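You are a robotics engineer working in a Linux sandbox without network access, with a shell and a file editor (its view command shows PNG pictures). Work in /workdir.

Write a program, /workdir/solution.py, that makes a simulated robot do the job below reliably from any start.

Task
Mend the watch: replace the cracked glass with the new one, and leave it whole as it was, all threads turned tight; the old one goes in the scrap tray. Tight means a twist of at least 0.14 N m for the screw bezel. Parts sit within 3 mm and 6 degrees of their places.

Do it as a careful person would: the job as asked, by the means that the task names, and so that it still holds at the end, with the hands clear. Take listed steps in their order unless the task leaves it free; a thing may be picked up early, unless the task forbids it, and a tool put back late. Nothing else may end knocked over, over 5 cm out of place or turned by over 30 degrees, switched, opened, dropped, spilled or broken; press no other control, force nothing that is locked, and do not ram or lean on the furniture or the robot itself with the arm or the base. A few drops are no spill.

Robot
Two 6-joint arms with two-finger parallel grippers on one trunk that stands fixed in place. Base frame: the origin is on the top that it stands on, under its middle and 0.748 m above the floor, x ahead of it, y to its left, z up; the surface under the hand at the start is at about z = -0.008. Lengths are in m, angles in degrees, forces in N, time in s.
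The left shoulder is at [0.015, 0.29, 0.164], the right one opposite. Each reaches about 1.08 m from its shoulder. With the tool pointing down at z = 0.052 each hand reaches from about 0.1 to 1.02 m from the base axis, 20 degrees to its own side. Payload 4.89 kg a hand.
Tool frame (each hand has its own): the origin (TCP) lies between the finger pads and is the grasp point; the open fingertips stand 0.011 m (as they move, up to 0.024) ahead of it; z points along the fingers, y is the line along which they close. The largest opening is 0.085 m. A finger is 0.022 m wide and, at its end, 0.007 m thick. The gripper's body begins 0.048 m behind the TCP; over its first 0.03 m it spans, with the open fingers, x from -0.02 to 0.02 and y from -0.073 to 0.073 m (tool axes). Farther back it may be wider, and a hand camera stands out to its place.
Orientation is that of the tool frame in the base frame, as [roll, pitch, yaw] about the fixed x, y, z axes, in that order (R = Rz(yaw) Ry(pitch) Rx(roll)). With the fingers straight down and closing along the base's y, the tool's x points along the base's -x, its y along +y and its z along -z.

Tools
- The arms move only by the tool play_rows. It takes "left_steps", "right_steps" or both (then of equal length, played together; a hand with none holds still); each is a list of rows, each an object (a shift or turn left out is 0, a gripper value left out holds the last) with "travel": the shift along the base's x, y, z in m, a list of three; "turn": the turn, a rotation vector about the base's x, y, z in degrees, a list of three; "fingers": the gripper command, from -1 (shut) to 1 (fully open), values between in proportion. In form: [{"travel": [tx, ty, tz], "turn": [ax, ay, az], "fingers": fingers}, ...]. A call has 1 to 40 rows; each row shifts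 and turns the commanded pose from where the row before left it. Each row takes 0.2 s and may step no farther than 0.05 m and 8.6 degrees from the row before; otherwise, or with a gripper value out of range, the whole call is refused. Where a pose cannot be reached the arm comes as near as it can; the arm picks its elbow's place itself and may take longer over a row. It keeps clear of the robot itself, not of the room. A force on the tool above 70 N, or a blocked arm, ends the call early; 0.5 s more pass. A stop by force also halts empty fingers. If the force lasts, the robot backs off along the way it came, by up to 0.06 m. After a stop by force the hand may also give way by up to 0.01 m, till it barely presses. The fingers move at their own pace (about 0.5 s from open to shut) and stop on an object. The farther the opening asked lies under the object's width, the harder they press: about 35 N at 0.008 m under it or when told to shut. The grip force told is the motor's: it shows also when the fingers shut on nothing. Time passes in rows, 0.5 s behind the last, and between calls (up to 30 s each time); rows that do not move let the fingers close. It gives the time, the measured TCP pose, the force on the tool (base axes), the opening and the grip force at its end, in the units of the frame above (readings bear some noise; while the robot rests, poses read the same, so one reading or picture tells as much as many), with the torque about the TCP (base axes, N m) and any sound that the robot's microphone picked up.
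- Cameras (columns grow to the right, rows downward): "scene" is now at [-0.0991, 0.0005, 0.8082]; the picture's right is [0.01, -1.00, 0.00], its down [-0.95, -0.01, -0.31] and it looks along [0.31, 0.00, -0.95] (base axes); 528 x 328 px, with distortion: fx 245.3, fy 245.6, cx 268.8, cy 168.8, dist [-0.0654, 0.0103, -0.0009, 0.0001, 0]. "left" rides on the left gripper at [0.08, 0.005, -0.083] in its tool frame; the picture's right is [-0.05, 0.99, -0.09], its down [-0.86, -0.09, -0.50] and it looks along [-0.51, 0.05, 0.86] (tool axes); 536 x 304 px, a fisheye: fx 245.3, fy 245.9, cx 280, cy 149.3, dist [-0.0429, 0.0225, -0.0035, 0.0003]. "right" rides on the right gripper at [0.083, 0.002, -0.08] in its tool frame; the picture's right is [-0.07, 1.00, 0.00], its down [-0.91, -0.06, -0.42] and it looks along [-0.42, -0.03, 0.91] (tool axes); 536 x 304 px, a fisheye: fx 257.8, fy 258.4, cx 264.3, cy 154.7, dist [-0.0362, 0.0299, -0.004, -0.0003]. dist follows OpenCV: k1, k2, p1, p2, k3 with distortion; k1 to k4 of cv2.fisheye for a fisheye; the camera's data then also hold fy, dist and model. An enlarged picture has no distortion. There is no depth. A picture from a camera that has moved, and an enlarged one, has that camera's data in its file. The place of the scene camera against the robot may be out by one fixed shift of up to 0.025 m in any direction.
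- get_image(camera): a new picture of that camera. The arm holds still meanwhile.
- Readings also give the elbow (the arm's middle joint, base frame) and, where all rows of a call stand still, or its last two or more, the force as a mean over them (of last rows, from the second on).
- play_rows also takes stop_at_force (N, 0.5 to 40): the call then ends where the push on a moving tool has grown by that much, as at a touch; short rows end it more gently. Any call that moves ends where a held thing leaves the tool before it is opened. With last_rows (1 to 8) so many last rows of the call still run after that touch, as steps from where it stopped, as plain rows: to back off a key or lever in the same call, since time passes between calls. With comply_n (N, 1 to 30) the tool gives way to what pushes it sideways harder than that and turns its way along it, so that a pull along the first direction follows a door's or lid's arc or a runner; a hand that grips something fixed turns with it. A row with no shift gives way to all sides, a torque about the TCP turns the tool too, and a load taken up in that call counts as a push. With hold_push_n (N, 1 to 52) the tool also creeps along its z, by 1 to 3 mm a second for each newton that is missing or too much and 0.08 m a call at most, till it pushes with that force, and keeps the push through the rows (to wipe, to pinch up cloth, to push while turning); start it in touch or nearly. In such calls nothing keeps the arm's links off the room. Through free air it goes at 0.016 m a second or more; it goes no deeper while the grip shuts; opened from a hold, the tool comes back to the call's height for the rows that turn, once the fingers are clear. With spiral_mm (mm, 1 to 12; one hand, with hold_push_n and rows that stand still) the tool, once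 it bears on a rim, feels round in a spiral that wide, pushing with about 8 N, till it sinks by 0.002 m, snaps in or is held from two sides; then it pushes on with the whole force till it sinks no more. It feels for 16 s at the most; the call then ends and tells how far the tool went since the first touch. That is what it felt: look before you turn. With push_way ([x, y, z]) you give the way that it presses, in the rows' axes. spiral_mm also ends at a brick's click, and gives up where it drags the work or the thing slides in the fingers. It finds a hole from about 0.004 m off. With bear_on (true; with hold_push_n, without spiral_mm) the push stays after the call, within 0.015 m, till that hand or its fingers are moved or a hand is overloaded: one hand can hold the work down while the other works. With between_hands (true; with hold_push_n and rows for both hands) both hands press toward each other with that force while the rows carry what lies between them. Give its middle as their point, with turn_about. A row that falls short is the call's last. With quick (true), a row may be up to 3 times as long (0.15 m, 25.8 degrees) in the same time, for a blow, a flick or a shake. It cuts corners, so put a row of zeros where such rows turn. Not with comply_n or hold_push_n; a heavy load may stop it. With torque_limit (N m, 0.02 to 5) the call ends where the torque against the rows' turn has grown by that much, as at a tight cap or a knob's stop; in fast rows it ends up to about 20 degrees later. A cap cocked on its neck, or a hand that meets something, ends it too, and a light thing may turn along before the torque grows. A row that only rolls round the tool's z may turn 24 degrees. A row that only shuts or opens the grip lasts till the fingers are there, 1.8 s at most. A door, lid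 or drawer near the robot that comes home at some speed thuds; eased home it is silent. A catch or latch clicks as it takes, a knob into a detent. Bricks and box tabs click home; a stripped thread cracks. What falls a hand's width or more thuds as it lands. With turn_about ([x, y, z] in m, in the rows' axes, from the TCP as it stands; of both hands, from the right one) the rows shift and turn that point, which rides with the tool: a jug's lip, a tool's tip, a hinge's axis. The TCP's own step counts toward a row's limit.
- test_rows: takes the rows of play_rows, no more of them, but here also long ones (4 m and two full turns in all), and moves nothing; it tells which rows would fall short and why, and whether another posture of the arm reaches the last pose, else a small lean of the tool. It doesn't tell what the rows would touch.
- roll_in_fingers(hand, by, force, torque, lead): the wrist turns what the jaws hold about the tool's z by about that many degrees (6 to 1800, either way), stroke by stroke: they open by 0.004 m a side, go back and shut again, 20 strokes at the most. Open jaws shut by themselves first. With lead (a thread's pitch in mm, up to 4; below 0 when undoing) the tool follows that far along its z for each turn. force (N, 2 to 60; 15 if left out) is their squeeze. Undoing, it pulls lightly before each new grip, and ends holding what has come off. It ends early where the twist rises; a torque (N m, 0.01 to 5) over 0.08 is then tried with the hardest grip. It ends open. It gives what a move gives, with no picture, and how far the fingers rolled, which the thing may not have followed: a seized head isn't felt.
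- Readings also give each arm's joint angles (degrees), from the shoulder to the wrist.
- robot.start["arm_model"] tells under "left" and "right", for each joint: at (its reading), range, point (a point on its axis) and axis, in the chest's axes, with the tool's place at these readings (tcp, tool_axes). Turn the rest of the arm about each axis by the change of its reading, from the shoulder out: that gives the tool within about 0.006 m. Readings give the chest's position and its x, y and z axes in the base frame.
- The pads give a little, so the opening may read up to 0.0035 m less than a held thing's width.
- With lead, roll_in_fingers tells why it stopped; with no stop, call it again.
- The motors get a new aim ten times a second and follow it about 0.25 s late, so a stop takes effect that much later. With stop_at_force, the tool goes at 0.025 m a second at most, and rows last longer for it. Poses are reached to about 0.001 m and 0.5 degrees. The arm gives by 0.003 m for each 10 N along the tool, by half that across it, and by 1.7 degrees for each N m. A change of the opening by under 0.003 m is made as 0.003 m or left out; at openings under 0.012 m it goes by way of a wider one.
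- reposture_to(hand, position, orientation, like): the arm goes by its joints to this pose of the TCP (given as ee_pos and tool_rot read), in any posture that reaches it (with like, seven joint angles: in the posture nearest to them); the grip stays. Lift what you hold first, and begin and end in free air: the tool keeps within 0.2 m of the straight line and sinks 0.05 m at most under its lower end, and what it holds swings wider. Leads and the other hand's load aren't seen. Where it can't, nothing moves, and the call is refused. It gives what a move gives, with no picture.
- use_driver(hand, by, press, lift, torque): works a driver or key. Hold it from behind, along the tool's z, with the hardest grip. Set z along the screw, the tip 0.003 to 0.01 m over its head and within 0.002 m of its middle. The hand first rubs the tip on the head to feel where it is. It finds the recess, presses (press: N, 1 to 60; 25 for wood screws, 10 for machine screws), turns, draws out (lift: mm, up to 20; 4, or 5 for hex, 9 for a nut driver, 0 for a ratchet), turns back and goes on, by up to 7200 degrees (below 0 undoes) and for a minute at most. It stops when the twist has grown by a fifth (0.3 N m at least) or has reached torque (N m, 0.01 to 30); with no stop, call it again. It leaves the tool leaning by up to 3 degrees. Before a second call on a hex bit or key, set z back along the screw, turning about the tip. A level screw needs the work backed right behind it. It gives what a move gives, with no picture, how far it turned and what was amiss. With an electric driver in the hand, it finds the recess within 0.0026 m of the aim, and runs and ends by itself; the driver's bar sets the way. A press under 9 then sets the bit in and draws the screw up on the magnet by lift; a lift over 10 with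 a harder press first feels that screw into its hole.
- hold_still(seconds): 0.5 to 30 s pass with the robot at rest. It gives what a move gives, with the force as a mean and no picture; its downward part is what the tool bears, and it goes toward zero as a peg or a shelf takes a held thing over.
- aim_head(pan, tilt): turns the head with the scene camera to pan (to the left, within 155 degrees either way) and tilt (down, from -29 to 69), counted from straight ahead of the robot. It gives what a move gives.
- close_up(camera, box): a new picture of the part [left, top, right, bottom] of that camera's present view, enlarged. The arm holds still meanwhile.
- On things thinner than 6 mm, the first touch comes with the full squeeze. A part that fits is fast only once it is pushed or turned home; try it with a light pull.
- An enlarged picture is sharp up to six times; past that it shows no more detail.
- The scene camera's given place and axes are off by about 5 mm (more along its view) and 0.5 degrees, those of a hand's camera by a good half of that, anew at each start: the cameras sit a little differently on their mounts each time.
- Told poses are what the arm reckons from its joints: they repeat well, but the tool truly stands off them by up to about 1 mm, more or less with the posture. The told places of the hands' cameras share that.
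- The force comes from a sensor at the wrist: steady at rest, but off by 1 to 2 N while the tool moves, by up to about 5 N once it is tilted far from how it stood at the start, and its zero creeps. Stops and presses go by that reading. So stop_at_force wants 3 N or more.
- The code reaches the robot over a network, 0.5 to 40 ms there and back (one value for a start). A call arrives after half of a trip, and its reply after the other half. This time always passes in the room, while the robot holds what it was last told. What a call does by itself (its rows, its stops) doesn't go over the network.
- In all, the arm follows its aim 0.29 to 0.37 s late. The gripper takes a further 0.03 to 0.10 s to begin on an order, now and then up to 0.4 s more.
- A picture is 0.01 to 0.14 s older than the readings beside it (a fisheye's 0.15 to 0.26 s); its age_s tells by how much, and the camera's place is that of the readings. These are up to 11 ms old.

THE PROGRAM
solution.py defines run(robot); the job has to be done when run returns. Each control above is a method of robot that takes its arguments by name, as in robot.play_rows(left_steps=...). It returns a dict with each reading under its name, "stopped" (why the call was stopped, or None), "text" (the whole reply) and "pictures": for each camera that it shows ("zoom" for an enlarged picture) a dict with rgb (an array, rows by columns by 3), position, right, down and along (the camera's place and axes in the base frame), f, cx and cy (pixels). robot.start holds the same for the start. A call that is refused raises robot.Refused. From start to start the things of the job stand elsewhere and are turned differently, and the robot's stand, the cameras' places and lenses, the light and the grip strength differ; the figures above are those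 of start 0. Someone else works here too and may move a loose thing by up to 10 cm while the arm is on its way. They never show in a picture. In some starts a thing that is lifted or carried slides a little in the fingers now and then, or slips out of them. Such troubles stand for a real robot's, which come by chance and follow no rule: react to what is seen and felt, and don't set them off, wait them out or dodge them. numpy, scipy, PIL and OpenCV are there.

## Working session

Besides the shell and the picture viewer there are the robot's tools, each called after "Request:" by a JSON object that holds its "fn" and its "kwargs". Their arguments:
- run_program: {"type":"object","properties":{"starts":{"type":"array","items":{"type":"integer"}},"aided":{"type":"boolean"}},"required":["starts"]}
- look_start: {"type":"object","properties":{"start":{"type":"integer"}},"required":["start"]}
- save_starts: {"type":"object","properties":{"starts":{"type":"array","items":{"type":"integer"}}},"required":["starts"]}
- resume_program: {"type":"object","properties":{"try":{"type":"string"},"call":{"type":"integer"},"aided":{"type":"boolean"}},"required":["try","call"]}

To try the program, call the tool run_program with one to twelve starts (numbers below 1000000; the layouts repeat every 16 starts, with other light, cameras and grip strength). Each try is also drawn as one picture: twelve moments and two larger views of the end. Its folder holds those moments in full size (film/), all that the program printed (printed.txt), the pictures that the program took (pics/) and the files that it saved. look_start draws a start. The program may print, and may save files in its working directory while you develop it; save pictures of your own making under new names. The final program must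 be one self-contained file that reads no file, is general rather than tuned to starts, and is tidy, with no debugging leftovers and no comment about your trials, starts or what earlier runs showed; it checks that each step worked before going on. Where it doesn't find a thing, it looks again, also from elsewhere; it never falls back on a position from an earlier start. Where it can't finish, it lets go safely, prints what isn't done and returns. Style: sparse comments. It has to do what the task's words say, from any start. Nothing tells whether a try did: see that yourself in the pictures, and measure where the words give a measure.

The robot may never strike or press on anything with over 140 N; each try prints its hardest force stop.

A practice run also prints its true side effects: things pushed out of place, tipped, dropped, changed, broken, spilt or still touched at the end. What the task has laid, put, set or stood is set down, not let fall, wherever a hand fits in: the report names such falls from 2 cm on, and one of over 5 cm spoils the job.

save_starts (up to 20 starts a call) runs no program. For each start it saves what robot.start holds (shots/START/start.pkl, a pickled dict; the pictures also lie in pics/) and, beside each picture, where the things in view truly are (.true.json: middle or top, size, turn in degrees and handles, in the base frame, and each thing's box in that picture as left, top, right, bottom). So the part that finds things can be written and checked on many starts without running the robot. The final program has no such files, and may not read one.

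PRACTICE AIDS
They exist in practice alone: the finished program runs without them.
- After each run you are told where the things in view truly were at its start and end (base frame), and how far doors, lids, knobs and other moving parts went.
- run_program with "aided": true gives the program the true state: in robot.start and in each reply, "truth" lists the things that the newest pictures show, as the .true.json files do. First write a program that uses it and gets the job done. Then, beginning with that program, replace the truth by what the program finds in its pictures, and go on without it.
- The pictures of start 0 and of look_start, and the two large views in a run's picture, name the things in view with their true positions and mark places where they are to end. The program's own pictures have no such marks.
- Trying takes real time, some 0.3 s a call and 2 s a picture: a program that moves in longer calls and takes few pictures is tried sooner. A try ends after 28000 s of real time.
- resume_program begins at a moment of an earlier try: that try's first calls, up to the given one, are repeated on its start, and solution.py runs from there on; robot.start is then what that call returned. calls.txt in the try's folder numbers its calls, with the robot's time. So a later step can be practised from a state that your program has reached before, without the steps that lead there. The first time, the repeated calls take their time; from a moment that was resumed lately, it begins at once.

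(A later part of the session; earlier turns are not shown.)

```bash
cd /workdir && sed -n 1,520p main.py
```

```text
"""Replace the cracked glass of a pocket watch that is held in a vice."""
from collections import namedtuple

import cv2
import numpy as np
from scipy import ndimage
from scipy.optimize import differential_evolution, least_squares
from scipy.spatial.transform import Rotation

# Sizes are in lid diameters. seat: height of the part's foot on the watch, over the bench; hole: its radius; bite: fingertips
# over the foot, in m; outline, marks, underside: circles (radius, height), the last as they show when the part is upside down.
Part = namedtuple("Part", "name width height seat hole bite outline marks underside", defaults=((), ()))
LID = Part("lid", 1.0, 0.248, 0.625, 0.29, 0.003, ((0.5, 0), (0.5, 0.245)), ((0.292, 0.248), (0.335, 0.248)), ((0.465, 0.248),))
BEZEL = Part("bezel", 0.903, 0.17, 0.625, 0.375, 0.0025, ((0.452, 0), (0.452, 0.165)), ((0.37, 0.17),), ((0.37, 0), (0.452, 0.17)))
RING = Part("ring", 0.803, 0.104, 0.653, 0.365, 0.0006, ((0.402, 0), (0.402, 0.104)), ((0.373, 0.104),))
GLASS = Part("new glass", 0.718, 0.2, 0.622, -1, 0.0033, ((0.395, 0), (0.395, 0.03), (0.359, 0.165), (0.325, 0.2)))
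OLD_GLASS = GLASS._replace(name="cracked glass")
WATCH_HEIGHT = LID.seat + LID.height
ENAMEL_RADIUS = 0.313

Pose = namedtuple("Pose", "position yaw tilt", defaults=(0,))
UP = np.array([0.0, 0.0, 1.0])
ANGLES = np.linspace(0, 2 * np.pi, 72, endpoint=False)
RAYS = np.stack([np.cos(ANGLES), np.sin(ANGLES), 0 * ANGLES], -1)
FULLY_OPEN = 0.085
TIGHT = 0.2
TRAY_RIM = 0.018
VICE_HEIGHT = 0.022
BOW_REACH = 0.068


class Stuck(Exception):
    """The job cannot go on."""


class OutOfReach(Stuck):
    """The arm cannot get to a pose."""


class Slipped(Exception):
    """The part is not in the fingers, and has to be found anew."""


def at(xy, z):
    return np.array([xy[0], xy[1], z], float)


def unit(vector):
    return vector / np.linalg.norm(vector)


def skew(yaw, other):
    """The angle between two lines."""
    return abs((yaw - other + 90) % 180 - 90)


def pointing_down(yaw, tilt=0):
    """A positive tilt leans the hand toward its camera."""
    return Rotation.from_euler("xyz", [180, tilt, yaw], degrees=True)


def tip_length(opening):
    """How far the fingertips stand ahead of the TCP; they swing on an arc."""
    return np.sqrt(0.0567 ** 2 - (opening / 2 - 0.0055) ** 2) - 0.032


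# ---------------------------------------------------------------- seeing

def project(pic, points):
    rel = np.asarray(points, float) - pic["position"]
    x, y, z = rel @ pic["right"], rel @ pic["down"], rel @ pic["along"]
    if pic.get("model") == "fisheye":
        r = np.hypot(x, y) + 1e-12
        angle = np.arctan2(r, z)
        scale = angle * np.polyval([*pic["dist"][::-1], 1], angle ** 2) / r
    else:
        scale = 1 / np.maximum(z, 1e-6)
    return np.stack([pic["f"] * x * scale + pic["cx"], pic.get("fy", pic["f"]) * y * scale + pic["cy"]], -1)


def sample(pic, points, blur=0.6):
    """Colours at a two-dimensional array of points; black outside the picture."""
    uv = project(pic, points).astype(np.float32)
    rgb = cv2.GaussianBlur(np.asarray(pic["rgb"], np.float32), (0, 0), blur)
    return cv2.remap(rgb, uv[..., 0], uv[..., 1], cv2.INTER_LINEAR)


def level_grid(centre, half_x, half_y, cell):
    nx, ny = round(half_x / cell), round(half_y / cell)
    x, y = np.mgrid[-nx:nx + 1, -ny:ny + 1] * cell
    return np.stack([x, y, 0 * x], -1) + centre


def tones(rgb):
    """Redness, blueness and brightness, on a log scale."""
    log = np.log(rgb + 8)
    return np.stack([log[..., 0] - log[..., 1], log[..., 2] - log[..., 1], log.mean(-1)], -1)


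def ring_mean(image, radius):
    n = int(radius + 3)
    kernel = np.exp(-(np.hypot(*np.mgrid[-n:n + 1, -n:n + 1]) - radius) ** 2)
    return cv2.filter2D(image.astype(np.float32), -1, kernel / kernel.sum(), borderType=cv2.BORDER_CONSTANT)


class Bench:
    """Plan view of the mat and what lies on it, from one picture."""
    CELL = 0.002

    def __init__(self, pic, z):
        self.eye = np.asarray(pic["position"], float)
        self.points = level_grid([0.18, 0, z], 0.27, 0.4, self.CELL)
        rgb = sample(pic, self.points)
        self.seen = ndimage.binary_erosion(rgb.max(-1) > 0, iterations=2)
        tone = cv2.GaussianBlur(tones(rgb), (0, 0), 0.7)
        middle = self.seen & (np.abs(self.points[..., 0] - 0.2) < 0.13) & (np.abs(self.points[..., 1]) < 0.3)
        middle &= tone[..., 2] > np.percentile(tone[middle, 2], 80) - 0.7
        self.tone = tone - np.median(tone[middle], 0)
        for limit in (0.08, 0.06):
            plain = self.plain(limit).astype(np.float32)[..., None]
            drift = cv2.GaussianBlur(self.tone * plain, (0, 0), 12)
            self.tone -= drift / (cv2.GaussianBlur(plain, (0, 0), 12)[..., None] + 0.02)
        self.mat = ~ndimage.binary_opening(~self.plain(0.075), np.ones((2, 2)))

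    def plain(self, limit):
        return self.seen & (np.hypot(self.tone[..., 0], self.tone[..., 1]) < limit) & (self.tone[..., 2] > -0.6)

    def around(self, image, radius):
        return ring_mean(image, radius / self.CELL)

    def peak(self, score, height):
        """The best place, for a thing that shows at this height over the bench."""
        cell = np.unravel_index(score.argmax(), score.shape)
        point = self.points[cell]
        return (point + (self.eye - point) * height / (self.eye[2] - point[2]))[:2], score[cell]

    def watch(self):
        warmth = self.tone[..., 0] - self.tone[..., 1]
        gold = (warmth > 0.2) | ((self.tone[..., 2] > 0.3) & (warmth > -0.1))
        steel = (self.tone[..., 1] > 0.15) & (self.tone[..., 2] < 0)
        score = (self.around(gold, 0.026) ** 2 * self.around(~gold & ~self.mat, 0.008)
                 * np.minimum(self.around(steel, 0.05), 0.3) / 0.3 * self.around(self.mat, 0.095) ** 2)
        place, score = self.peak(score, 0.05)
        return place if score > 0.2 else None

    def red_tray(self):
        labels, _ = ndimage.label(ndimage.binary_opening(self.seen & (self.tone[..., 0] > 0.45), np.ones((4, 4))))
        for label in np.flatnonzero(np.bincount(labels.ravel())[1:] * self.CELL ** 2 > 0.004) + 1:
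            blob = ndimage.binary_fill_holes(labels == label)
            sides = cv2.minAreaRect(self.points[blob][:, :2].astype(np.float32))[1]
            border = ndimage.binary_dilation(blob, iterations=6) & ~ndimage.binary_dilation(blob, iterations=3)
            if 0.05 < min(sides) and max(sides) < 0.15 and self.mat[border].mean() > 0.3:
                return blob
        return labels < 0

    def tray(self):
        """The tray's middle, the yaw at which the fingers close along it, and its length plus width."""
        blob = self.red_tray()
        if not blob.any():
            return None
        middle, sides, angle = cv2.minAreaRect(self.points[blob][:, :2].astype(np.float32))
        return np.array(middle), angle + 90 * (sides[0] > sides[1]), sum(sides)

    def part(self, part, size, taken):
        radius = part.outline[0][0] * size
        red, blue, bright = np.moveaxis(self.tone, -1, 0)
        thing = self.seen & ~self.mat
        if part == RING:
            wall, middle = red - blue > 0.12, self.mat
        elif part == BEZEL:
            wall, middle = thing & (red - blue < 0.12), self.mat
        elif part == LID:
            wall, middle = thing & (red > 0.08), thing
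        else:
            glare = (bright > 0.2) & (blue - red > -0.15)
            wall = middle = thing & (blue - red > 0.03) & (bright > -0.4) | glare
        score = self.around(wall, 0.87 * radius) * self.around(middle, 0.55 * radius) * self.around(self.mat, radius + 0.008) ** 2
        score[self.red_tray()] = 0
        for xy, extent in taken:
            score[np.linalg.norm(self.points[..., :2] - xy, axis=-1) < extent] = 0
        place, score = self.peak(score, part.height * size / 2)
        return place if score > 0.42 else None


class Room:
    """Clearance on the bench, for choosing where and how to bring a hand down."""

    def __init__(self, views, hand, watch):
        self.points, self.hand, self.watch = views[0].points[..., :2], hand, watch
        mat = np.any([view.mat for view in views], 0)
        labels, _ = ndimage.label(~mat)
        self.low = self.distance(~mat)
        if watch is not None:
            eye = views[0].eye
            raised = self.lookup(self.low, (eye[:2] + (self.points - eye[:2]) * eye[2] / (eye[2] - VICE_HEIGHT))[..., None, :]) < 0
            self.low = self.distance(~mat | raised & (self.from_watch(self.points[..., None, :]) < 0.095))
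        self.tall = self.distance(labels == labels[0, 0])

    @staticmethod
    def distance(taken):
        return (ndimage.distance_transform_edt(~taken) - ndimage.distance_transform_edt(taken)) * Bench.CELL

    def lookup(self, field, points):
        cells = np.moveaxis((points[..., :2] - self.points[0, 0]) / Bench.CELL, -1, 0)
        return ndimage.map_coordinates(field, cells, order=1, mode="nearest").min(-1)

    def from_watch(self, points):
        return np.linalg.norm(points[..., :2] - self.watch, axis=-1).min(-1)

    @staticmethod
    def placed(xy, yaw, tilt, points):
        """Where these points of the tool are when it works at bench level."""
        return (np.asarray(xy)[..., :2] @ np.eye(2, 3) + 0.025 * UP)[..., None, :] + pointing_down(yaw, tilt).apply(points)

    def for_pads(self, xy, opening, yaw):
        pads = [(x, side * (opening / 2 + y), 0) for x in (-0.011, 0, 0.011) for y in (0.004, 0.013) for side in (-1, 1)]
        return self.lookup(self.low, self.placed(xy, yaw, 0, pads))

    def for_arm(self, xy, yaw, tilt):
        """The least gap round hand and wrist. Tall things are taken to slope back, as the leaflet does."""
        knuckles, camera, body, wrist = (self.placed(xy, yaw, tilt, points) for points in (
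            [(0, 0.055, -0.04), (0, -0.055, -0.04)], [(0.07, 0, -0.1)], [(0, 0, -0.12)], [(0, 0, -0.242)]))
        gaps = []
        for balls, radius in ((knuckles, 0.02), (camera, 0.025), (body, 0.05), (wrist, 0.06), (self.hand.forearm(wrist), 0.06)):
            height = balls[..., 0, 2]
            gaps.append(self.lookup(self.tall, balls) + 0.27 * height - radius)
            gaps.append(np.hypot(np.maximum(self.from_watch(balls) - 0.03, 0), np.maximum(height - 0.05, 0)) - radius)
        return np.minimum.reduce(gaps)

    def for_hand(self, xy, opening, yaw, tilt=0):
        return np.minimum(self.for_pads(xy, opening, yaw), self.for_arm(xy, yaw, tilt))


def fit_enamel(pic, guess, reach):
    """Centre and radius of the lid's blue ring, as it shows in the level plane through guess."""
    cell = 0.0004
    points = level_grid(guess, reach + 0.026, reach + 0.026, cell)
    tone = tones(sample(pic, points, 1.2))
    blue = np.clip(tone[..., 1] - tone[..., 0], -0.4, 0.5)
    near = np.linalg.norm(points - guess, axis=-1) < reach
    radii = np.arange(0.014, 0.022, cell)
    scores = []
    for radius in radii:
        inside, band, outside = (ring_mean(blue, k * radius / cell) for k in (0.89, 1, 1.14))
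        scores.append(near * (band - np.maximum(inside, outside)))
    best = np.unravel_index(np.argmax(scores), np.shape(scores))
    if np.max(scores) < 0.1:
        return None
    centre, radius = points[best[1:]], radii[best[0]]
    across = np.linspace(0.89, 1.11, 49)
    for _ in range(2):
        slope = np.gradient(sample(pic, centre + RAYS[:, None] * radius * across[:, None], 1.2)[..., 0], axis=1)
        edges = [np.maximum(sign * slope, 0) ** 3 * (sign * (across - 1) > 0) + 1e-9 for sign in (-1, 1)]
        found = radius * np.mean([edge @ across / edge.sum(1) for edge in edges], 0)
        fit = least_squares(lambda v: RAYS[:, :2] @ v[:2] + v[2] - 1e3 * found, [0, 0, 1e3 * radius], loss="cauchy", f_scale=0.1)
        centre, radius = centre + at(fit.x / 1e3, 0), fit.x[2] / 1e3
    return (centre, radius) if np.median(np.abs(fit.fun)) < 0.12 else None


def fit_part(pic, part, size, guess, reach):
    """Match the part's edges, its foot at the height of guess. Gives the foot's middle and a score up to 1."""
    cell = 0.00025
    eye = pic["position"] - guess

    def circle(radius, height):
        scale = eye[2] / (eye[2] - height * size)
        return (1 - scale) * eye[:2] + scale * radius * size * RAYS[:, :2]

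    circles = np.array([circle(*c) for c in part.outline])
    outline = circles[(circles * RAYS[:, :2]).sum(-1).argmax(0), np.arange(len(RAYS))]
    curves = [outline] + [circle(*c) for c in part.marks]
    half = np.abs(outline).max() + reach + 0.002
    tone = tones(sample(pic, level_grid(guess, half, half, cell))) * np.float32([1, 1, 0.5])
    gx, gy = np.gradient(cv2.GaussianBlur(tone, (0, 0), 2.0), axis=(0, 1))
    n, middle = round(reach / cell), len(tone) // 2
    score = np.zeros((2 * n + 1, 2 * n + 1), np.float32)
    for curve in curves:
        for (i, j), (c, s, _) in zip(np.rint(curve / cell).astype(int) + middle, RAYS.astype(np.float32)):
            window = np.s_[i - n:i + n + 1, j - n:j + n + 1]
            across = np.linalg.norm(gx[window] * c + gy[window] * s, axis=-1)
            along = np.linalg.norm(gx[window] * s - gy[window] * c, axis=-1)
            score += (across - along) / (across + along + 0.01)
    score = cv2.GaussianBlur(score, (0, 0), 1.0) / (len(curves) * len(RAYS))
    best = np.unravel_index(score.argmax(), score.shape)
    return guess + at((np.array(best) - n) * cell * (1 - part.height * size / 2 / eye[2]), 0), score[best]


def upside_down(part):
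    return part._replace(outline=tuple((radius, part.height - height) for radius, height in part.outline), marks=part.underside)


def dark_lines(pic, face, half):
    """Fine dark lines in the level plane through face, in cells of a quarter millimetre."""
    bright = tones(sample(pic, level_grid(face, half, half, 0.00025), 1.5))[..., 2]
    return cv2.GaussianBlur(cv2.morphologyEx(bright, cv2.MORPH_BLACKHAT, np.ones((11, 11))), (0, 0), 2)


def cracked(pic, face):
    note("lines", round(float(np.percentile(dark_lines(pic, face, 0.008), 95)), 3))
    return np.percentile(dark_lines(pic, face, 0.008), 95) > 0.045


def crack_shift(before, after, face):
    """How far the cracks have moved between two pictures, in the level plane through face."""
    match = cv2.matchTemplate(dark_lines(after, face, 0.02), dark_lines(before, face, 0.008), cv2.TM_CCOEFF_NORMED)
    _, best, _, where = cv2.minMaxLoc(match)
    return np.linalg.norm(np.array(where) * 0.00025 - 0.012) if best > 0.4 else np.inf


def novelty(before, after, points):
    """From 1 where something new shows to -1 where nothing does."""
    old, new = (tones(sample(pic, points, 1.0)) * np.float32([1, 1, 0.4]) for pic in (before, after))
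    seen = ndimage.binary_erosion(np.minimum(old, new)[..., 2] > 0.4 * np.log(9), iterations=2)
    new -= np.median((new - old)[seen], 0)
    kernel = cv2.getStructuringElement(cv2.MORPH_CROSS, (3, 3))
    change = np.linalg.norm(new - np.clip(new, cv2.erode(old, kernel), cv2.dilate(old, kernel)), axis=-1)
    off_mat = np.linalg.norm((new - np.median(new[seen], 0))[..., :2], axis=-1)
    return seen * (2 * np.clip(np.minimum(change / 0.05 - 0.5, off_mat / 0.03 - 1), 0, 1) - 1)


def silhouette(part, size, centre, axis, eye, rays):
    """How surely each ray meets the part, taken as a short tube."""
    rel, half = eye - centre, part.height * size / 2
    slope, level = rays @ axis + 1e-9, rel @ axis
    a, b, c = 1 - slope ** 2, rays @ rel - slope * level, rel @ rel - level ** 2
    ends = (-half * np.sign(slope) - level) / slope, (half * np.sign(slope) - level) / slope
    nearest, first, last = (np.sqrt(np.abs(a * t * t + 2 * b * t + c)) for t in (np.clip(-b / (a + 1e-9), *ends), *ends))
    depth = np.minimum(part.width * size / 2 - nearest, np.maximum(first, last) - part.hole * size)
    return np.clip(depth / 0.002 + 0.6, 0, 1)


class Changes:
    """What has appeared on the bench between pairs of pictures, leaving out the place where the part was."""
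    CELL = 0.001

    def __init__(self, pairs, part, size, bench_z, was):
        self.part, self.size, self.bench_z = part, size, bench_z
        self.points = level_grid([0.17, 0, bench_z + 0.02], 0.23, 0.33, self.CELL)
        self.views = []
        for before, after in pairs:
            eye = after["position"]
            rays = (self.points - eye) / np.linalg.norm(self.points - eye, axis=-1, keepdims=True)
            vacated = ndimage.maximum_filter(silhouette(part, size, was, UP, eye, rays), 5)
            self.views.append((eye, rays, novelty(before, after, self.points) * (1 - vacated)))

    def cells(self, eye, places):
        corner = self.points[0, 0]
        return ((eye + (places - eye) * (eye[2] - corner[2]) / (eye[2] - places[..., 2:]) - corner) / self.CELL)[..., :2]

    def fit(self, spot, seed):
        part, size, crops = self.part, self.size, []
        for eye, rays, new in self.views:
            i, j = np.maximum(self.cells(eye, spot).astype(int) - 56, 0)
            window = np.s_[i:i + 112:2, j:j + 112:2]
            crops.append((eye, rays[window].reshape(-1, 3), new[window].ravel()))

        def pose(v):
            axis = Rotation.from_rotvec([*v[3:], 0]).apply(UP)
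            rise = size / 2 * (part.width * np.hypot(*axis[:2]) + part.height * abs(axis[2]))
            return at(spot[:2] + v[:2], self.bench_z + max(v[2], 0) + rise), axis * np.sign(axis[2])

        def misfit(v):
            centre, axis = pose(v)
            return -sum(silhouette(part, size, centre, axis, eye, rays) @ new for eye, rays, new in crops)

        limits = [(-0.024, 0.024)] * 2 + [(-0.01, 0.055)] + [(-1.7, 1.7)] * 2
        best = differential_evolution(misfit, limits, popsize=14, maxiter=45, tol=0.005, seed=seed, polish=False)
        area = sum(silhouette(part, size, spot, UP, eye, rays).sum() for eye, rays, _ in crops)
        return -best.fun / max(area, 1), *pose(best.x)

    def find(self, room):
        """A score of about 1 for a full match, and the part's centre and axis."""
        spots = np.concatenate([self.points[::4, ::4].reshape(-1, 3) + dz * UP for dz in np.arange(-0.015, 0.04, 0.008)])
        spots = spots[(room.lookup(room.tall, spots[:, None]) > 0) | (room.from_watch(spots[:, None]) < 0.12)]
        blurred = [(eye, cv2.GaussianBlur(np.maximum(new, 0), (0, 0), 20)) for eye, _, new in self.views]
        merit = sum(np.sqrt(ndimage.map_coordinates(new, self.cells(eye, spots).T, order=1)) for eye, new in blurred)
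        fits = []
        for tries in (3, 1, 1):
            spot = spots[merit.argmax()]
            merit[np.linalg.norm((spots - spot)[:, :2], axis=1) < 0.04] = 0
            fits += [self.fit(spot, seed) for seed in range(tries)]
        return max(fits, key=lambda fit: fit[0])


# ---------------------------------------------------------------- moving

class Hand:
    def __init__(self, robot, name, readings):
        self.robot, self.name, self.readings = robot, name, readings
        self.side = 1 if name == "left" else -1
        self.foot = np.array(readings["arm_model"][name]["point"][0][:2])
        self.held, self.clicked, self.tilt = None, False, 0
        self.camera_shift, self.camera_turn = np.zeros(3), np.zeros(3)
        self.lens = None
        self.sync()

    def call(self, control, **arguments):
        reply = getattr(self.robot, control)(**arguments)
        self.readings.update(reply)
        heard = "".join(line for line in reply["text"].splitlines() if line.startswith("heard"))
        if "snap" in heard or "pop" in heard:
            self.clicked = heard.rfind("snap") > heard.rfind("pop")
        return reply

    def reading(self, key):
        return np.array(self.readings[f"{self.name}_{key}"], float)

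    @property
    def pos(self):
        return self.reading("ee_pos")

    @property
    def rot(self):
        return Rotation.from_euler("xyz", self.reading("tool_rot"), degrees=True)

    @property
    def opening(self):
        return float(self.reading("opening"))

    @property
    def yaw(self):
        return self.angles[2]

    def forearm(self, wrist):
        """Roughly where the forearm ends when the wrist is at these points."""
        x, y = np.moveaxis(wrist[..., :2] - self.foot, -1, 0)
        pan = np.arctan2(y, x) + self.side * np.arcsin(0.134 / np.maximum(np.hypot(x, y), 0.134))
        back = -(0.09 - 0.127j * self.side) * np.exp(1j * pan)
        return np.stack([wrist[..., 0] + back.real, wrist[..., 1] + back.imag, 0 * pan + 0.26], -1)

    def sync(self):
        """Take the measured pose for the commanded one; the yaw is counted through, as the wrist turns."""
        joints, (roll, pitch, yaw) = self.reading("joint angles"), self.reading("tool_rot")
        rough = self.side * (180 + joints[-1] - joints[0])
        self.aim, self.angles = self.pos, np.array([roll % 360, pitch, yaw + 360 * round((rough - yaw) / 360)])

    def rows(self, way, step, swing=8):
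        rows, here, angles = [], self.aim, self.angles
        for there, yaw, tilt in way:
            n = int(max(np.linalg.norm(there - here) / step, np.abs([180, tilt, yaw] - angles).sum() / swing)) + 1
            poses = Rotation.from_euler("xyz", np.linspace(angles, [180, tilt, yaw], n + 1), degrees=True)
            shifts = np.diff(np.linspace(here, there, n + 1).round(4), axis=0)
            turns = (poses[1:] * poses[:-1].inv()).as_rotvec(degrees=True)
            rows += [{"travel": shift.tolist(), "turn": turn.tolist()} for shift, turn in zip(shifts, turns)]
            here, angles = there, np.array([180, tilt, yaw])
        return rows

    def play(self, rows, **options):
        return self.call("play_rows", **{f"{self.name}_steps": rows}, **options)

    def follow(self, way, step=0.04, **options):
        """Gives why the move was stopped, or None."""
        rows = self.rows(way, step)
        for first in range(0, len(rows), 40):
            stopped = self.play(rows[first:first + 40], **options)["stopped"]
            if stopped:
                break
        self.aim, yaw, self.tilt = way[-1]
        self.angles = np.array([180, self.tilt, yaw])
        if stopped or np.linalg.norm(self.pos - self.aim) > 0.003:
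            self.sync()
        self.check_hold()
        return stopped

    def go(self, position, yaw, tilt=0, step=0.048):
        position = np.array(position, float)
        for _ in range(3):
            stopped = self.follow([Pose(position, yaw, tilt)], step)
            self.aim = self.pos + np.clip(self.aim - self.pos, -0.0007, 0.0007)
            if np.linalg.norm(self.pos - position) < 0.002:
                return
            if stopped and "left the tool" not in stopped:
                break
        if np.linalg.norm(self.pos - position) > 0.004:
            raise Stuck(stopped) if stopped else OutOfReach(f"{position.round(3)} is out of reach")

    def at_height(self, z):
        return Pose(at(self.aim, z), self.yaw, self.tilt)

    def to_height(self, z, step=0.02):
        self.go(*self.at_height(z), step)

    def reaches(self, way):
        return "every row is in reach" in self.robot.test_rows(**{f"{self.name}_steps": self.rows(way, 1, 90)})["text"]

    def feel_down(self, lowest, force=4.0, step=0.001):
        """Sink until something is touched; tells whether it was."""
        return bool(self.follow([self.at_height(lowest)], step, stop_at_force=force))

    def press(self, force):
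        """Push down, giving way to the side, and ease off again. Gives the height reached."""
        self.play([{}] * 12, hold_push_n=force, comply_n=max(1, force / 8))
        self.sync()
        self.check_hold()
        low = self.pos[2]
        self.play([{"travel": [0, 0, 0.00018 * force]}] * 2)
        self.sync()
        return low

    def fingers(self, *openings, **options):
        self.play([{"fingers": float(np.clip(2 * opening / FULLY_OPEN - 1, -1, 1))} for opening in openings], **options)

    def close_gently(self, opening):
        """In small steps, giving way to whatever the fingers meet."""
        self.fingers(*np.linspace(self.opening, opening, 9)[1:], comply_n=5)
        self.sync()

    def grip(self, width, squeeze, leeway=0.002):
        self.fingers(width - squeeze)
        if abs(self.opening - width) < leeway:
            self.held = self.opening
        return self.held is not None

    def release(self, gap=0.012):
        width, self.held = self.held or self.opening, None
        self.fingers(width + gap)

    def check_hold(self):
        if self.held and self.opening < self.held - 0.0025:
            self.held = None
```

```bash
cd /workdir && sed -n 520,860p main.py
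```

```text
            self.held = None
            raise Slipped

    def look(self, point=None, radius=None):
        """A picture from the hand's camera, enlarged round the point if one is given."""
        self.call("hold_still", seconds=0.5)
        rot, axes = self.rot, ("right", "down", "along")
        if point is None or self.lens is None:
            pic = self.robot.get_image(camera=self.name)["pictures"][self.name]
            self.lens = dict(pic, position=rot.inv().apply(pic["position"] - self.pos), **{a: rot.inv().apply(pic[a]) for a in axes})
        if point is not None:
            local = rot.inv().apply(point - self.pos) - self.camera_shift
            limits = np.array(self.lens["rgb"].shape[1::-1])
            half = min(self.lens["f"] * radius / np.linalg.norm(local - self.lens["position"]), limits.min() / 2)
            middle = np.clip(project(self.lens, local), half, limits - half)
            box = [int(v) for v in (*(middle - half), *(middle + half))]
            pic = self.robot.close_up(camera=self.name, box=box)["pictures"]["zoom"]
        turn = Rotation.from_rotvec(rot.apply(self.camera_turn))
        return dict(pic, position=pic["position"] + rot.apply(self.camera_shift), **{a: turn.apply(pic[a]) for a in axes})

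    def withdraw(self):
        self.to_height(max(self.aim[2], 0.38), 0.045)
        if abs(self.yaw) < 100:
            self.go([0.45, self.side * 0.35, 0.38], self.side * 100)
        self.go([0.35, self.side * 0.82, 0.38], self.side * 170)

    def enter(self):
        self.go([0.45, self.side * 0.35, 0.38], self.side * 100)
        self.go([0.22, 0, 0.38], 0)


# ---------------------------------------------------------------- the job

class Repair:
    LOOKOUTS = (((0.22, 0), 0.28, 0), ((0.2, 0.1), 0.2, 0), ((0.2, -0.1), 0.2, 0), ((0.22, 0), 0.28, 90), ((0.24, 0), 0.28, 170))
    VANTAGES = (((0.16, 0.02), 150), ((0.25, -0.08), 0), ((0.25, 0.18), 0))

    def __init__(self, robot):
        self.robot = robot
        readings = dict(robot.start)
        self.hand, self.spare = Hand(robot, "left", readings), Hand(robot, "right", readings)
        self.bench_z, self.top = -0.005, 0.05
        self.watch = self.size = self.room = self.tray = self.vacated = None
        self.places, self.levels, self.misses, self.rescues = {}, {}, [], 0

    # geometry and getting about

    @property
    def hover(self):
        return self.top + 0.04

    def seat(self, part):
        return self.top - (WATCH_HEIGHT - part.seat) * self.size

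    def hang(self, part):
        """How far the foot of the held part lies under the TCP."""
        return tip_length(part.width * self.size) + part.bite

    def span(self, part):
        return 2 * part.outline[0][0] * self.size + 0.014

    def outward(self, point):
        return unit(at(point[:2] - self.watch, 0))

    def route(self, xy, z, yaw, tilt=0):
        """Poses that lead up, across and down to the place, or None if it is out of reach."""
        hand = self.hand
        start, end = max(hand.aim[2], min(z, self.hover)), max(z, min(hand.aim[2], self.hover + 0.02 * bool(hand.held)))
        rise = [hand.at_height(start)] * int(start > hand.aim[2] + 0.001)
        rise += [Pose(at(hand.aim, start), hand.yaw)] * int(abs(hand.tilt) > 20)
        arrive = [Pose(at(xy, end), yaw)] * int(abs(tilt) > 20) + [Pose(at(xy, end), yaw, tilt)]
        arrive += [Pose(at(xy, z), yaw, tilt)] * int(z < end - 0.001)
        for detour in ([], [Pose(at((0.2, (hand.aim[1] + xy[1]) / 4), min(start, end)), yaw)]):
            if hand.reaches(rise + detour + arrive):
                return rise + detour + arrive
        return None

    def travel(self, xy, z, yaw, tilt=0):
        way = self.route(xy, z, yaw, tilt)
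        if way is None:
            self.misses.append((at(xy, z), yaw))
            raise OutOfReach(f"{at(xy, z).round(3)} is out of reach")
        for pose in way:
            self.hand.go(*pose, 0.025 if self.hand.held else 0.035)

    def rise(self, extra=0.0, step=0.02):
        """Up to hover; where the other arm is in the way, slantwise away from it."""
        hand, z = self.hand, self.hover + extra
        hand.follow([hand.at_height(z)], step)
        if not hand.reaches([hand.at_height(z + 0.002)]):
            hand.go(at(hand.aim + [0.01, hand.side * 0.04, 0], z), hand.yaw, step=0.02)
        hand.to_height(z)

    def choose_grip(self, xy, cost, tilts):
        """The cheapest yaw and tilt in reach, shunning yaws at which a grip has missed here."""
        missed = [yaw for where, yaw in self.misses if np.linalg.norm(where[:2] - xy[:2]) < 0.012]
        usual = self.hand.yaw if self.hand.held else 0

        def total(grip):
            return cost(*grip) + 0.015 * sum(skew(grip[0], yaw) < 20 for yaw in missed) + 2e-5 * abs(grip[0] - usual)

        grips = sorted(((self.hand.side * yaw, tilt) for yaw in range(-30, 286, 15) for tilt in tilts), key=total)
        return next((grip for grip in grips if self.route(xy, self.bench_z + 0.018, *grip)), (None, None))

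    def choose_yaw(self, xy, cost):
        return self.choose_grip(xy, lambda yaw, _: cost(yaw), [0])[0]

    def roomy_yaw(self, part, xy):
        return self.choose_yaw(xy, lambda yaw: -min(self.room.for_hand(xy, self.span(part), yaw), 0.007))

    def change_hands(self):
        self.travel(*self.LOOKOUTS[0])
        self.hand.withdraw()
        self.hand, self.spare = self.spare, self.hand
        self.hand.enter()

    def touch(self, xy, expected, margin, opening=0.04):
        """Height at which the fingertips meet something, or -inf."""
        hand, tip = self.hand, tip_length(opening)
        hand.fingers(opening)
        self.travel(xy, expected + margin + tip, 0)
        z = hand.pos[2] - tip if hand.feel_down(expected - margin + tip) else -np.inf
        self.rise()
        return z

    # finding things

    def search(self, find, height=0.0):
        """Look over the bench, from one place after another, until find gives something."""
        hand, views = self.hand, []
        for xy, z, yaw in self.LOOKOUTS:
            pose = xy, self.hover if hand.held else z, hand.side * yaw
            if not self.route(*pose):
                continue
            self.travel(*pose)
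            if not hand.held:
                hand.fingers(0.02)
            pic = hand.look()
            views.append(Bench(pic, self.bench_z))
            self.room = Room(views, hand, self.watch)
            found = find(Bench(pic, self.bench_z + height) if height else views[-1])
            if found is not None:
                return found
        return None

    def survey(self, find, name, height=0.0):
        found = self.search(find, height)
        if found is None:
            raise Stuck(f"cannot find {name}")
        return found

    def find_watch(self):
        for hand in (self.hand, self.spare):
            hand.to_height(0.38, 0.045)
        for hand in sorted((self.hand, self.spare), key=lambda h: -h.side * h.aim[1]):
            hand.withdraw()
        self.hand.enter()
        self.watch = self.survey(Bench.watch, "the watch")
        if self.watch[1] < 0:
            self.change_hands()

    def measure_watch(self):
        """Fit the watch's place and size, and the camera's mounting, to several views and a touch."""
        hand = self.hand
        guess, views = at(self.watch, self.bench_z + 0.05), []
        for ahead, height, yaw in ((0.02, 0.11, 0), (0, 0.05, 0), (0, 0.05, 85), (0.03, 0.07, 170), (0.03, 0.12, 120),
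                                   (0.02, 0.08, 50), (0.04, 0.06, 20), (0.03, 0.09, -25), (0.05, 0.1, 70)):
            pose = guess[:2] + [ahead, 0], guess[2] + height, hand.side * yaw
            if len(views) < 5 and self.route(*pose):
                self.travel(*pose)
                pic = hand.look(guess, 0.04 if views else 0.06)
                ring = fit_enamel(pic, guess, 0.025)
                if ring:
                    views.append((pic["position"], hand.rot, *ring))
                    guess = np.mean([view[2] for view in views], 0)
        if len(views) < 3:
            raise Stuck("cannot make out the lid")

        def misfit(v, top):
            errors = [v[4:7] / 0.004, v[7:] / 0.004, [0 if top is None else (v[2] - top) / 0.0002]]
            for eye, rot, centre, radius in views:
                ray = Rotation.from_rotvec(rot.apply(v[7:])).apply(centre - eye)
                eye = eye + rot.apply(v[4:7])
                scale = (v[2] - eye[2]) / ray[2]
                errors += [(eye + scale * ray - v[:3])[:2] / 0.00015, [(scale * radius - v[3]) / 0.0001]]
            return np.concatenate(errors)

        v = least_squares(misfit, np.r_[guess, 0.018, np.zeros(6)], x_scale=1e-3, args=(None,)).x
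        self.top = v[2]
        top = self.touch(v[:2], v[2], 0.016)
        if not np.isfinite(top):
            raise Stuck("cannot feel the lid")
        v = least_squares(misfit, v, x_scale=1e-3, args=(top,)).x
        self.watch, self.top, self.size = v[:2], top, v[3] / ENAMEL_RADIUS
        hand.camera_shift, hand.camera_turn = v[4:7], v[7:]
        self.bench_z = top - WATCH_HEIGHT * self.size
        felt = self.touch(self.free_spot(LID), self.bench_z, 0.008)
        if abs(felt - self.bench_z) < 0.003:
            self.bench_z = felt
        self.places = dict.fromkeys((LID, BEZEL, RING, OLD_GLASS), self.watch)

    def best_spot(self, part, grips):
        """A clear place near the watch where the part can be handled at each (yaw, tilt), or None."""
        room = self.room
        spots = room.points[::4, ::4].reshape(-1, 2)
        clear = np.min([room.lookup(room.low, spots[:, None]) - self.span(part) / 2,
                        room.from_watch(spots[:, None]) - BOW_REACH - self.span(part) / 2,
                        0.4 * (np.linalg.norm(spots - self.spare.foot, axis=1) - 0.185)]
                       + [room.for_hand(spots, self.span(part) + 0.004, *grip) for grip in grips], 0)
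        merit = np.minimum(clear, 0.022) - 0.06 * room.from_watch(spots[:, None]) - 0.04 * np.linalg.norm(spots - [0.22, 0], axis=1)
        merit[clear < 0.004] = -np.inf
        while np.isfinite(merit.max()):
            spot = spots[merit.argmax()]
            if all(self.route(spot - pointing_down(*grip).apply(back * UP)[:2], self.bench_z + 0.018, *grip)
                   for grip in grips for back in {0, 0.09 * bool(grip[1])}):
                return spot
            merit[np.linalg.norm(spots - spot, axis=1) < 0.025] = -np.inf
        return None

    def free_spot(self, part, grips=((0, 0),)):
        return self.survey(lambda _: self.best_spot(part, grips), f"a free place for the {part.name}")

    def leaning_spot(self, part, *tilts):
        """A free place and a grip for each tilt. The hand leans away from its shoulder, which keeps the forearm high."""
        def find(_):
            for heading in (0, -20, 20, -40, -65, -90):
                grips = [(self.hand.side * (heading + (270 if tilt > 0 else 90)), tilt) for tilt in tilts]
                spot = self.best_spot(part, [(0, 0)] + grips)
                if spot is not None:
                    return spot, *grips
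            return None

        return self.survey(find, f"room to turn the {part.name} over")

    def snapshots(self):
        """Pictures of the watch's surroundings from fixed places."""
        hand, pics = self.hand, []
        for (x, y), yaw in self.VANTAGES:
            self.travel((x, hand.side * y), 0.27, hand.side * yaw)
            hand.fingers(0.02)
            pics.append(hand.look(at(self.watch + [0.02, -hand.side * 0.06], self.bench_z), 0.22))
        return pics

    def find_on_mat(self, part):
        taken = [(self.watch, 0.02), (self.hand.foot, 0.15), (self.spare.foot, 0.15)]
        taken += [(xy, 0.02) for other, xy in self.places.items() if other != part]
        return self.search(lambda view: view.part(part, self.size, taken))

    def locate(self, part, attempt, origin, pics, room):
        """Where to take the lost part from, given the earlier scene. One that does not lie flat is moved to the open mat."""
        place = None if attempt % 2 else self.find_on_mat(part)
        if place is not None:
            return place
        was = at(origin, (self.seat(part) if origin is self.watch else self.bench_z) + part.height * self.size / 2)
        score, centre, axis = Changes(zip(pics, self.snapshots()), part, self.size, self.bench_z, was).find(room)
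        note("fallen", part.name, round(float(score), 2), (1e3 * centre).round(), axis.round(2))
        if score < (0.05 if attempt % 3 == 2 else 0.33) or np.linalg.norm(centre[:2] - self.watch) < 0.005:
            return self.watch
        return self.rescue(part, centre, axis)

    def askew(self, part):
        """Whether the held part is off its place between the fingers."""
        hand = self.hand
        foot = hand.pos - self.hang(part) * UP
        seen, score = fit_part(hand.look(foot + 0.005 * UP, 0.04), part, self.size, foot, 0.01)
        note("in hand", part.name, (1e3 * (seen - foot)).round(1), round(float(score), 2))
        return score < 0.35 or np.linalg.norm(seen - foot) > 0.0023

    # handling

    def straddle(self, part, xy, yaw, foot):
        z = foot + self.hang(part)
        self.hand.fingers(self.span(part))
        self.travel(xy, z + 0.018, yaw)
        return not self.hand.feel_down(z)

    def grasp(self, part, xy, yaw, foot, leeway=0.002):
        hand = self.hand
        if self.straddle(part, xy, yaw, foot) and hand.grip(part.width * self.size, 0.01 if part in (LID, BEZEL) else 0.006, leeway):
            return True
        self.misses += [(xy, yaw)] * (xy is not self.watch)
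        hand.fingers(self.span(part))
        self.rise()
        return False

    def pick(self, part, xy):
        """Take a part up from the bench; tells whether it is held."""
        hand, guess = self.hand, at(xy, self.bench_z)
        yaw = self.roomy_yaw(part, xy)
        if yaw is None:
            self.places[part] = self.rescue(part, guess + part.height * self.size / 2 * UP, UP)
            return False
        hand.fingers(FULLY_OPEN)
        self.travel(xy, self.hover, yaw)
        pic = hand.look(guess, 0.05)
        foot, score = fit_part(pic, part, self.size, guess, 0.012)
        top, reverse = fit_part(pic, upside_down(part), self.size, guess, 0.012)
        note("on bench", part.name, foot.round(4), round(float(score), 2), round(float(reverse), 2))
        overturned = reverse > max(score - 0.03, 0.42)
        if part == OLD_GLASS and overturned:
            return self.grasp(part, top, yaw, self.bench_z, leeway=0.006)
        if part == OLD_GLASS and score > 0.4 and not cracked(pic, foot + part.height * self.size * UP):
            self.places[GLASS] = foot[:2]
            return False
        if part != RING and overturned:
            self.turn_over(part, top, yaw)
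            return False
        self.vacated = foot[:2]
        return score > 0.4 and self.grasp(part, foot, yaw, self.bench_z)

    def carry(self, part, xy, yaw=None):
        hand = self.hand
        hurdle = self.seat(GLASS) + (0.06 if part in (GLASS, OLD_GLASS) else GLASS.height) * self.size
        z = hurdle + 0.007 + self.hang(part)
        hand.to_height(z, 0.008)
        yaw = self.choose_yaw(xy, lambda yaw: 0) if yaw is None else yaw
        self.travel(xy, z, hand.yaw if yaw is None else yaw)

    def lower(self, part, floor):
        """Sink until the held part bears. Gives how far over the floor its foot is then."""
        hand, z = self.hand, floor + self.hang(part)
        if hand.aim[2] < z + 0.022 or not hand.feel_down(z + 0.02, step=0.003):
            hand.feel_down(z - 0.008, 3.5)
        return hand.pos[2] - z

    def let_go(self, gap=0.012):
        self.hand.release(gap)
        self.rise()

    def park(self, part, spot=None):
        for last in (False, True):
            spot = self.free_spot(part) if spot is None or last else spot
            self.carry(part, spot, self.roomy_yaw(part, spot))
            if self.lower(part, self.bench_z) < 0.005:
                break
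        self.let_go()
        self.places[part] = spot
        return True

    def move(self, part, deliver, beneath=()):
        """Take the part from wherever it is and deliver it, starting over after a slip or a miss."""
```

```bash
cd /workdir && sed -n 860,1175p main.py
```

```text
        """Take the part from wherever it is and deliver it, starting over after a slip or a miss."""
        loosen = {LID: self.pull_lid, BEZEL: self.unscrew_bezel, RING: self.lift_ring}.get(part, self.lift_glass)
        scene = self.places[part], self.snapshots(), self.room
        searches = self.rescues = 0
        for _ in range(20):
            try:
                if self.hand.held:
                    self.park(part)
                if part not in self.places:
                    searches += 1
                    self.places[part] = self.locate(part, searches - 1, *scene)
                    if self.places[part] is not self.watch:
                        self.restore(beneath)
                place = self.places.pop(part)
                if (loosen() if place is self.watch else self.pick(part, place)) and deliver():
                    return
            except Slipped:
                note("SLIPPED", part.name)
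                self.let_go(0.02)
            except OutOfReach:
                note("OUT")
                continue
        raise Stuck(f"cannot get the {part.name} to its place")

    # parts that lie awkwardly

    def seize(self, width, tips, yaw, tilt):
        """Grip something of this width with the fingertips at this point, or as low as they get."""
        hand = self.hand
        dip = 0.011 * np.sin(np.radians(tilt))
        tips = at(tips - pointing_down(yaw).apply([dip, 0, 0]), max(tips[2], self.bench_z + 0.0012 + abs(dip)))
        tcp = tips - pointing_down(yaw, tilt).apply(tip_length(width) * UP)
        hand.fingers(width + 0.02)
        self.travel(tcp, tcp[2] + 0.035, yaw, tilt)
        if hand.feel_down(tcp[2], step=0.0015):
            note("seize stopped", round(1e3 * (hand.pos[2] - tcp[2]), 1))
            hand.to_height(hand.aim[2] + 0.0025 + tip_length(width - 0.01) - tip_length(hand.opening))
        self.misses.append((tips, yaw))
        hand.close_gently(width - 0.01)
        if not hand.grip(width, 0.01, min(0.007, width - 0.0008)):
            raise Slipped
        if hand.follow([hand.at_height(self.hover + 0.02)], 0.003, stop_at_force=6):  # snagged: draw it off sideways
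            way = [Pose(hand.aim - 0.006 * UP + far * self.outward(tips), yaw, tilt) for far in (0, 0.04)]
            if hand.follow(way, 0.002, stop_at_force=8):
                raise Slipped
        self.misses.pop()

    def touch_down(self, spot, yaw, tilt):
        self.travel(spot, self.bench_z + 0.065, yaw, tilt)
        self.hand.feel_down(self.bench_z + 0.01, 3.5)

    def rescue(self, part, centre, axis):
        """Lay the part flat on a free place, which is returned. It is gripped across, or else by its wall on either side."""
        side = (0, 1, -1)[self.rescues % 3] if part.hole > 0 else 0
        self.rescues += 1
        note("R", side)
        spot, *grips = self.leaning_spot(part, -30, 30) if axis[2] < 0.4 else [self.free_spot(part, [(0, -15), (0, 15)])]
        width, facing = part.width * self.size, axis
        if side:
            width, facing = width / 2 - part.hole * self.size + 0.003, unit(at(axis, 0) + 0.1 * self.outward(centre))
        tips = centre + side * (part.width / 2 + part.hole) * self.size / 2 * np.cross(facing, UP) - 0.005 * at(axis, 1)

        def cost(yaw, tilt):
            slope = abs(pointing_down(yaw).apply([0, 1, 0]) @ facing)
            gaps = self.room.for_pads(tips, width + 0.016, yaw), self.room.for_arm(tips, yaw, tilt)
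            return 0.04 * slope ** 1.5 - np.minimum(gaps, 0.007) @ [0.3, 1] + 2e-4 * abs(tilt)

        yaw, tilt = self.choose_grip(tips, cost, (0, -12, 12, -22, 22))
        if yaw is None:
            raise Slipped
        self.seize(width, tips, yaw, tilt)
        (ahead, _, down), (_, aside, _) = pointing_down(yaw).inv().apply([axis, tips - centre])
        tilt -= np.degrees(np.arctan2(ahead, -down))
        yaw, tilt = grips[int(tilt > 0)] if grips else (0, np.clip(tilt, -15, 15))
        self.touch_down(spot + pointing_down(yaw).apply([0, aside, 0])[:2], yaw, tilt)
        self.let_go()
        return spot

    def turn_over(self, part, foot, yaw):
        """Stand the part on its edge and roll it on, so that it turns between the pads."""
        hand, width = self.hand, part.width * self.size
        spot, first, second = self.leaning_spot(part, 35, -60)
        self.seize(width, foot, yaw, 0)
        self.touch_down(spot, 0, 0)
        self.let_go()
        self.seize(width, at(spot, self.bench_z), *first)
        self.touch_down(spot, *second)
        angles = np.radians(np.linspace(95, 150, 23))
        arc = pointing_down(hand.yaw).apply(np.stack([np.cos(angles), 0 * angles, -np.sin(angles)], -1)) * width / 2
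        rows = [{"travel": step.tolist()} for step in np.diff(arc, axis=0)]
        hand.play(rows, hold_push_n=16 if part == LID else 12, push_way=[0, 0, -1])
        hand.sync()
        self.let_go(0.016)

    # taking apart

    def pull_lid(self):
        hand = self.hand
        if self.grasp(LID, self.watch, 0, self.seat(LID)):
            hand.follow([hand.at_height(hand.aim[2] + 0.016)], 0.001)
        return hand.held

    def turn_bezel(self, **options):
        """One spell of turning; gives the reason why it stopped."""
        hand = self.hand
        stopped = str(hand.call("roll_in_fingers", hand=hand.name, **options)["stopped"])
        hand.sync()
        if "come off" not in stopped:
            hand.held = None
        return stopped

    def unscrew_bezel(self):
        hand = self.hand
        for spell in range(8):
            if not self.grasp(BEZEL, self.watch, hand.yaw * bool(spell), self.seat(BEZEL)):
                break
            low = hand.aim[2]
            if hand.follow([hand.at_height(low + 0.007)], 0.0005, stop_at_force=6):
                hand.to_height(low)
                self.turn_bezel(by=-720, force=30, lead=-1.0)
            if hand.held:
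                hand.to_height(low + 0.012, 0.002)
                break
        return hand.held

    def lift_ring(self):
        """The ring clings to the glass: work it off in small circles, and lift on only while the cracks stay put."""
        hand = self.hand
        face = at(self.watch, self.seat(GLASS) + GLASS.height * self.size)
        turns = np.linspace(0, 6, 72)[:, None]
        circles = np.tile(RAYS[::6], (6, 1)) * np.minimum(3 - turns / 2, 1)
        for aside, sway in ((0, 2), (-0.4, 2.8), (0.4, 2), (-0.8, 0), (0, 2.8), (-0.4, 2), (0.4, 2.8), (0.8, 0)) * 5:
            if not self.straddle(RING, self.watch + [0, aside / 1000], 0, self.seat(RING)):
                raise Slipped
            low, before = hand.aim, hand.look(face, 0.035)
            if not hand.grip(RING.width * self.size, 0.006):
                raise Slipped
            hand.follow([Pose(low + mm / 1000, 10) for mm in (UP, *(sway * circles + (1 + turns) * UP))], 0.002)
            for lift in (0.007, 0.017):
                hand.go(low + lift * UP, 10, step=0.0015)
                shift = crack_shift(before, hand.look(face, 0.035), face)
                note("shift", round(1e3 * shift, 1))
                if shift > 0.0017:
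                    hand.feel_down(low[2] + 0.001)
                    hand.release()
                    break
            else:
                return hand.held
        raise Stuck("the ring does not come off the glass")

    def lift_glass(self):
        if self.grasp(GLASS, self.watch, 0, self.seat(GLASS)):
            self.hand.to_height(self.hand.aim[2] + 0.006, 0.001)
        return self.hand.held

    def set_aside(self, part, grips=((0, 0),)):
        spot = self.free_spot(part, grips)
        self.move(part, lambda: self.park(part, spot))

    def remove_bezel(self):
        self.levels[GLASS], self.levels[BEZEL] = self.gauge(GLASS), self.gauge(BEZEL)
        self.set_aside(BEZEL, [(0, 0), (self.hand.side * 270, 0)])

    def scrap_glass(self):
        self.tray = self.survey(Bench.tray, "the tray", TRAY_RIM)
        self.move(OLD_GLASS, self.put_in_tray)

    def put_in_tray(self):
        hand = self.hand
        xy, lengthwise, extent = self.tray
        for _ in range(6):
            self.carry(OLD_GLASS, xy, self.choose_yaw(xy, lambda yaw: 1e-4 * max(skew(yaw, lengthwise), 20)))
            view = Bench(hand.look(), self.bench_z + TRAY_RIM)
            middle, lengthwise, seen = view.tray() or self.survey(Bench.tray, "the tray", TRAY_RIM)
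            xy = middle - hand.rot.apply([(extent - seen) / 2, 0, 0])[:2]  # the fingers hide the near rim
            note("tray", xy.round(4), round(seen, 3), round(extent, 3))
            if np.linalg.norm(xy - hand.pos[:2]) < 0.007 and self.lower(OLD_GLASS, self.bench_z) < 0.012:
                foot = at(hand.pos, self.bench_z + 0.004)
                self.let_go(0.007)
                pic = hand.look(foot, 0.05)
                note("in tray", round(float(fit_part(pic, GLASS, self.size, foot, 0.012)[1]), 2))
                return fit_part(pic, GLASS, self.size, foot, 0.012)[1] > 0.4 or cracked(pic, foot + GLASS.height * self.size * UP)
        raise Stuck("cannot get the cracked glass into the tray")

    # putting together

    def gauge(self, part):
        """How far the top of a part on the watch lies over its due height, by touch."""
        due = self.seat(part) + part.height * self.size
        level = self.touch(self.watch, due, 0.008, {GLASS: 0.3, BEZEL: 0.79, LID: 0.7}[part] * self.size) - due
        note("gauge", part.name, round(1e3 * level, 1))
        return level - self.levels.get(part, 0)

    def sits(self, part):
        """Whether the part is in its place on the watch."""
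        if part != RING:
            return abs(self.gauge(part)) < 0.0008
        foot = at(self.watch, self.seat(RING))
        self.hand.fingers(self.span(RING))
        self.travel(self.watch, self.hover, 0)
        pic = self.hand.look(foot, 0.04)
        seen, score = fit_part(pic, RING, self.size, foot, 0.008)
        circles = seen + self.size * (RING.height * UP + np.array([0.25 * RAYS, 0.385 * RAYS]))
        dial, rim = np.median(tones(sample(pic, circles))[..., 0], axis=1)
        note("ring", (1e3 * (seen - foot)).round(1), round(float(score), 2), round(float(rim - dial), 2))
        return score > 0.5 and rim - dial > 0.5 and np.linalg.norm(seen - foot) < 0.0018

    def restore(self, parts):
        """Put back those of the parts that have been knocked out of the watch."""
        for part in parts:
            if not self.sits(part):
                note("KNOCKED", part.name)
                place = self.find_on_mat(part)
                self.places[part] = self.watch if place is None else place
                self.put_on(part)

    def put_on(self, part):
        def deliver():
            self.carry(part, self.watch)
            if self.askew(part) or not self.settle(part):
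                self.park(part, self.vacated)
                return False
            if part == BEZEL:
                return self.tighten_bezel()
            self.let_go()
            return self.click_lid() if part == LID else self.sits(part)

        self.move(part, deliver, {RING: [GLASS], BEZEL: [GLASS, RING]}.get(part, []))
        if part in (RING, BEZEL) and abs(self.gauge(GLASS)) > 0.0015:
            raise Stuck("the new glass has left its seat")

    def settle(self, part):
        """Let the chamfers guide the held part down; tells whether it got to its seat."""
        rest = self.lower(part, self.seat(part))
        if rest > 0.011:
            return False
        low = self.hand.press(10) - self.hang(part) - self.seat(part)
        note("settle", part.name, round(1e3 * rest, 1), round(1e3 * low, 1))
        return low < {BEZEL: 0.005, LID: 0.0025}.get(part, 0.001)

    def tighten_bezel(self):
        hand = self.hand
        hand.release()
        for _ in range(8):
            if not self.grasp(BEZEL, self.watch, hand.yaw, self.seat(BEZEL)):
                break
            if "rose to the torque" in self.turn_bezel(by=540, force=20, lead=1.0, torque=TIGHT):
                self.let_go()
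                return self.sits(BEZEL)
        return False

    def click_lid(self):
        hand = self.hand
        for force in (20, 35, 50):
            hand.fingers(0.7 * self.size)
            self.travel(self.watch, self.top + 0.032, 0)
            hand.feel_down(self.top + 0.018)
            hand.press(force)
            self.rise()
            note("snaps", force, int(hand.clicked))
            if hand.clicked:
                break
        return abs(self.gauge(LID)) < (0.0008 if hand.clicked else 0.0003)

    def find_glass(self):
        self.places[GLASS] = self.find_on_mat(GLASS)
        if self.places[GLASS] is None:
            raise Stuck("cannot find the new glass")

    def fit_glass(self):
        self.find_glass()
        self.put_on(GLASS)

    def fit_lid(self):
        self.hand.clicked = False
        self.put_on(LID)

    def retire(self):
        """Set down what is still held and lift the hand clear."""
        hand = self.hand
        hand.sync()
        if hand.held:
            hand.held = None
            hand.feel_down(self.bench_z + 0.015, step=0.002)
        hand.release()
        hand.follow([hand.at_height(max(hand.aim[2], self.hover + 0.12))], 0.02)


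def run(robot):
    job = Repair(robot)
    steps = {
        "find the watch": job.find_watch,
        "measure it": job.measure_watch,
        "find the new glass": job.find_glass,
        "take off the lid": lambda: job.set_aside(LID),
        "unscrew the bezel": job.remove_bezel,
        "take off the ring": lambda: job.set_aside(RING),
        "scrap the cracked glass": job.scrap_glass,
        "fit the new glass": job.fit_glass,
        "fit the ring": lambda: job.put_on(RING),
        "screw the bezel tight": lambda: job.put_on(BEZEL),
        "click the lid on": job.fit_lid,
    }
    try:
        for name in list(steps):
            steps[name]()
            del steps[name]
        print("The watch is mended.")
    except (Stuck, robot.Refused) as trouble:
        print(f"Stopped: {trouble}. Not done: {', '.join(steps)}.")
    finally:
        job.retire()
```

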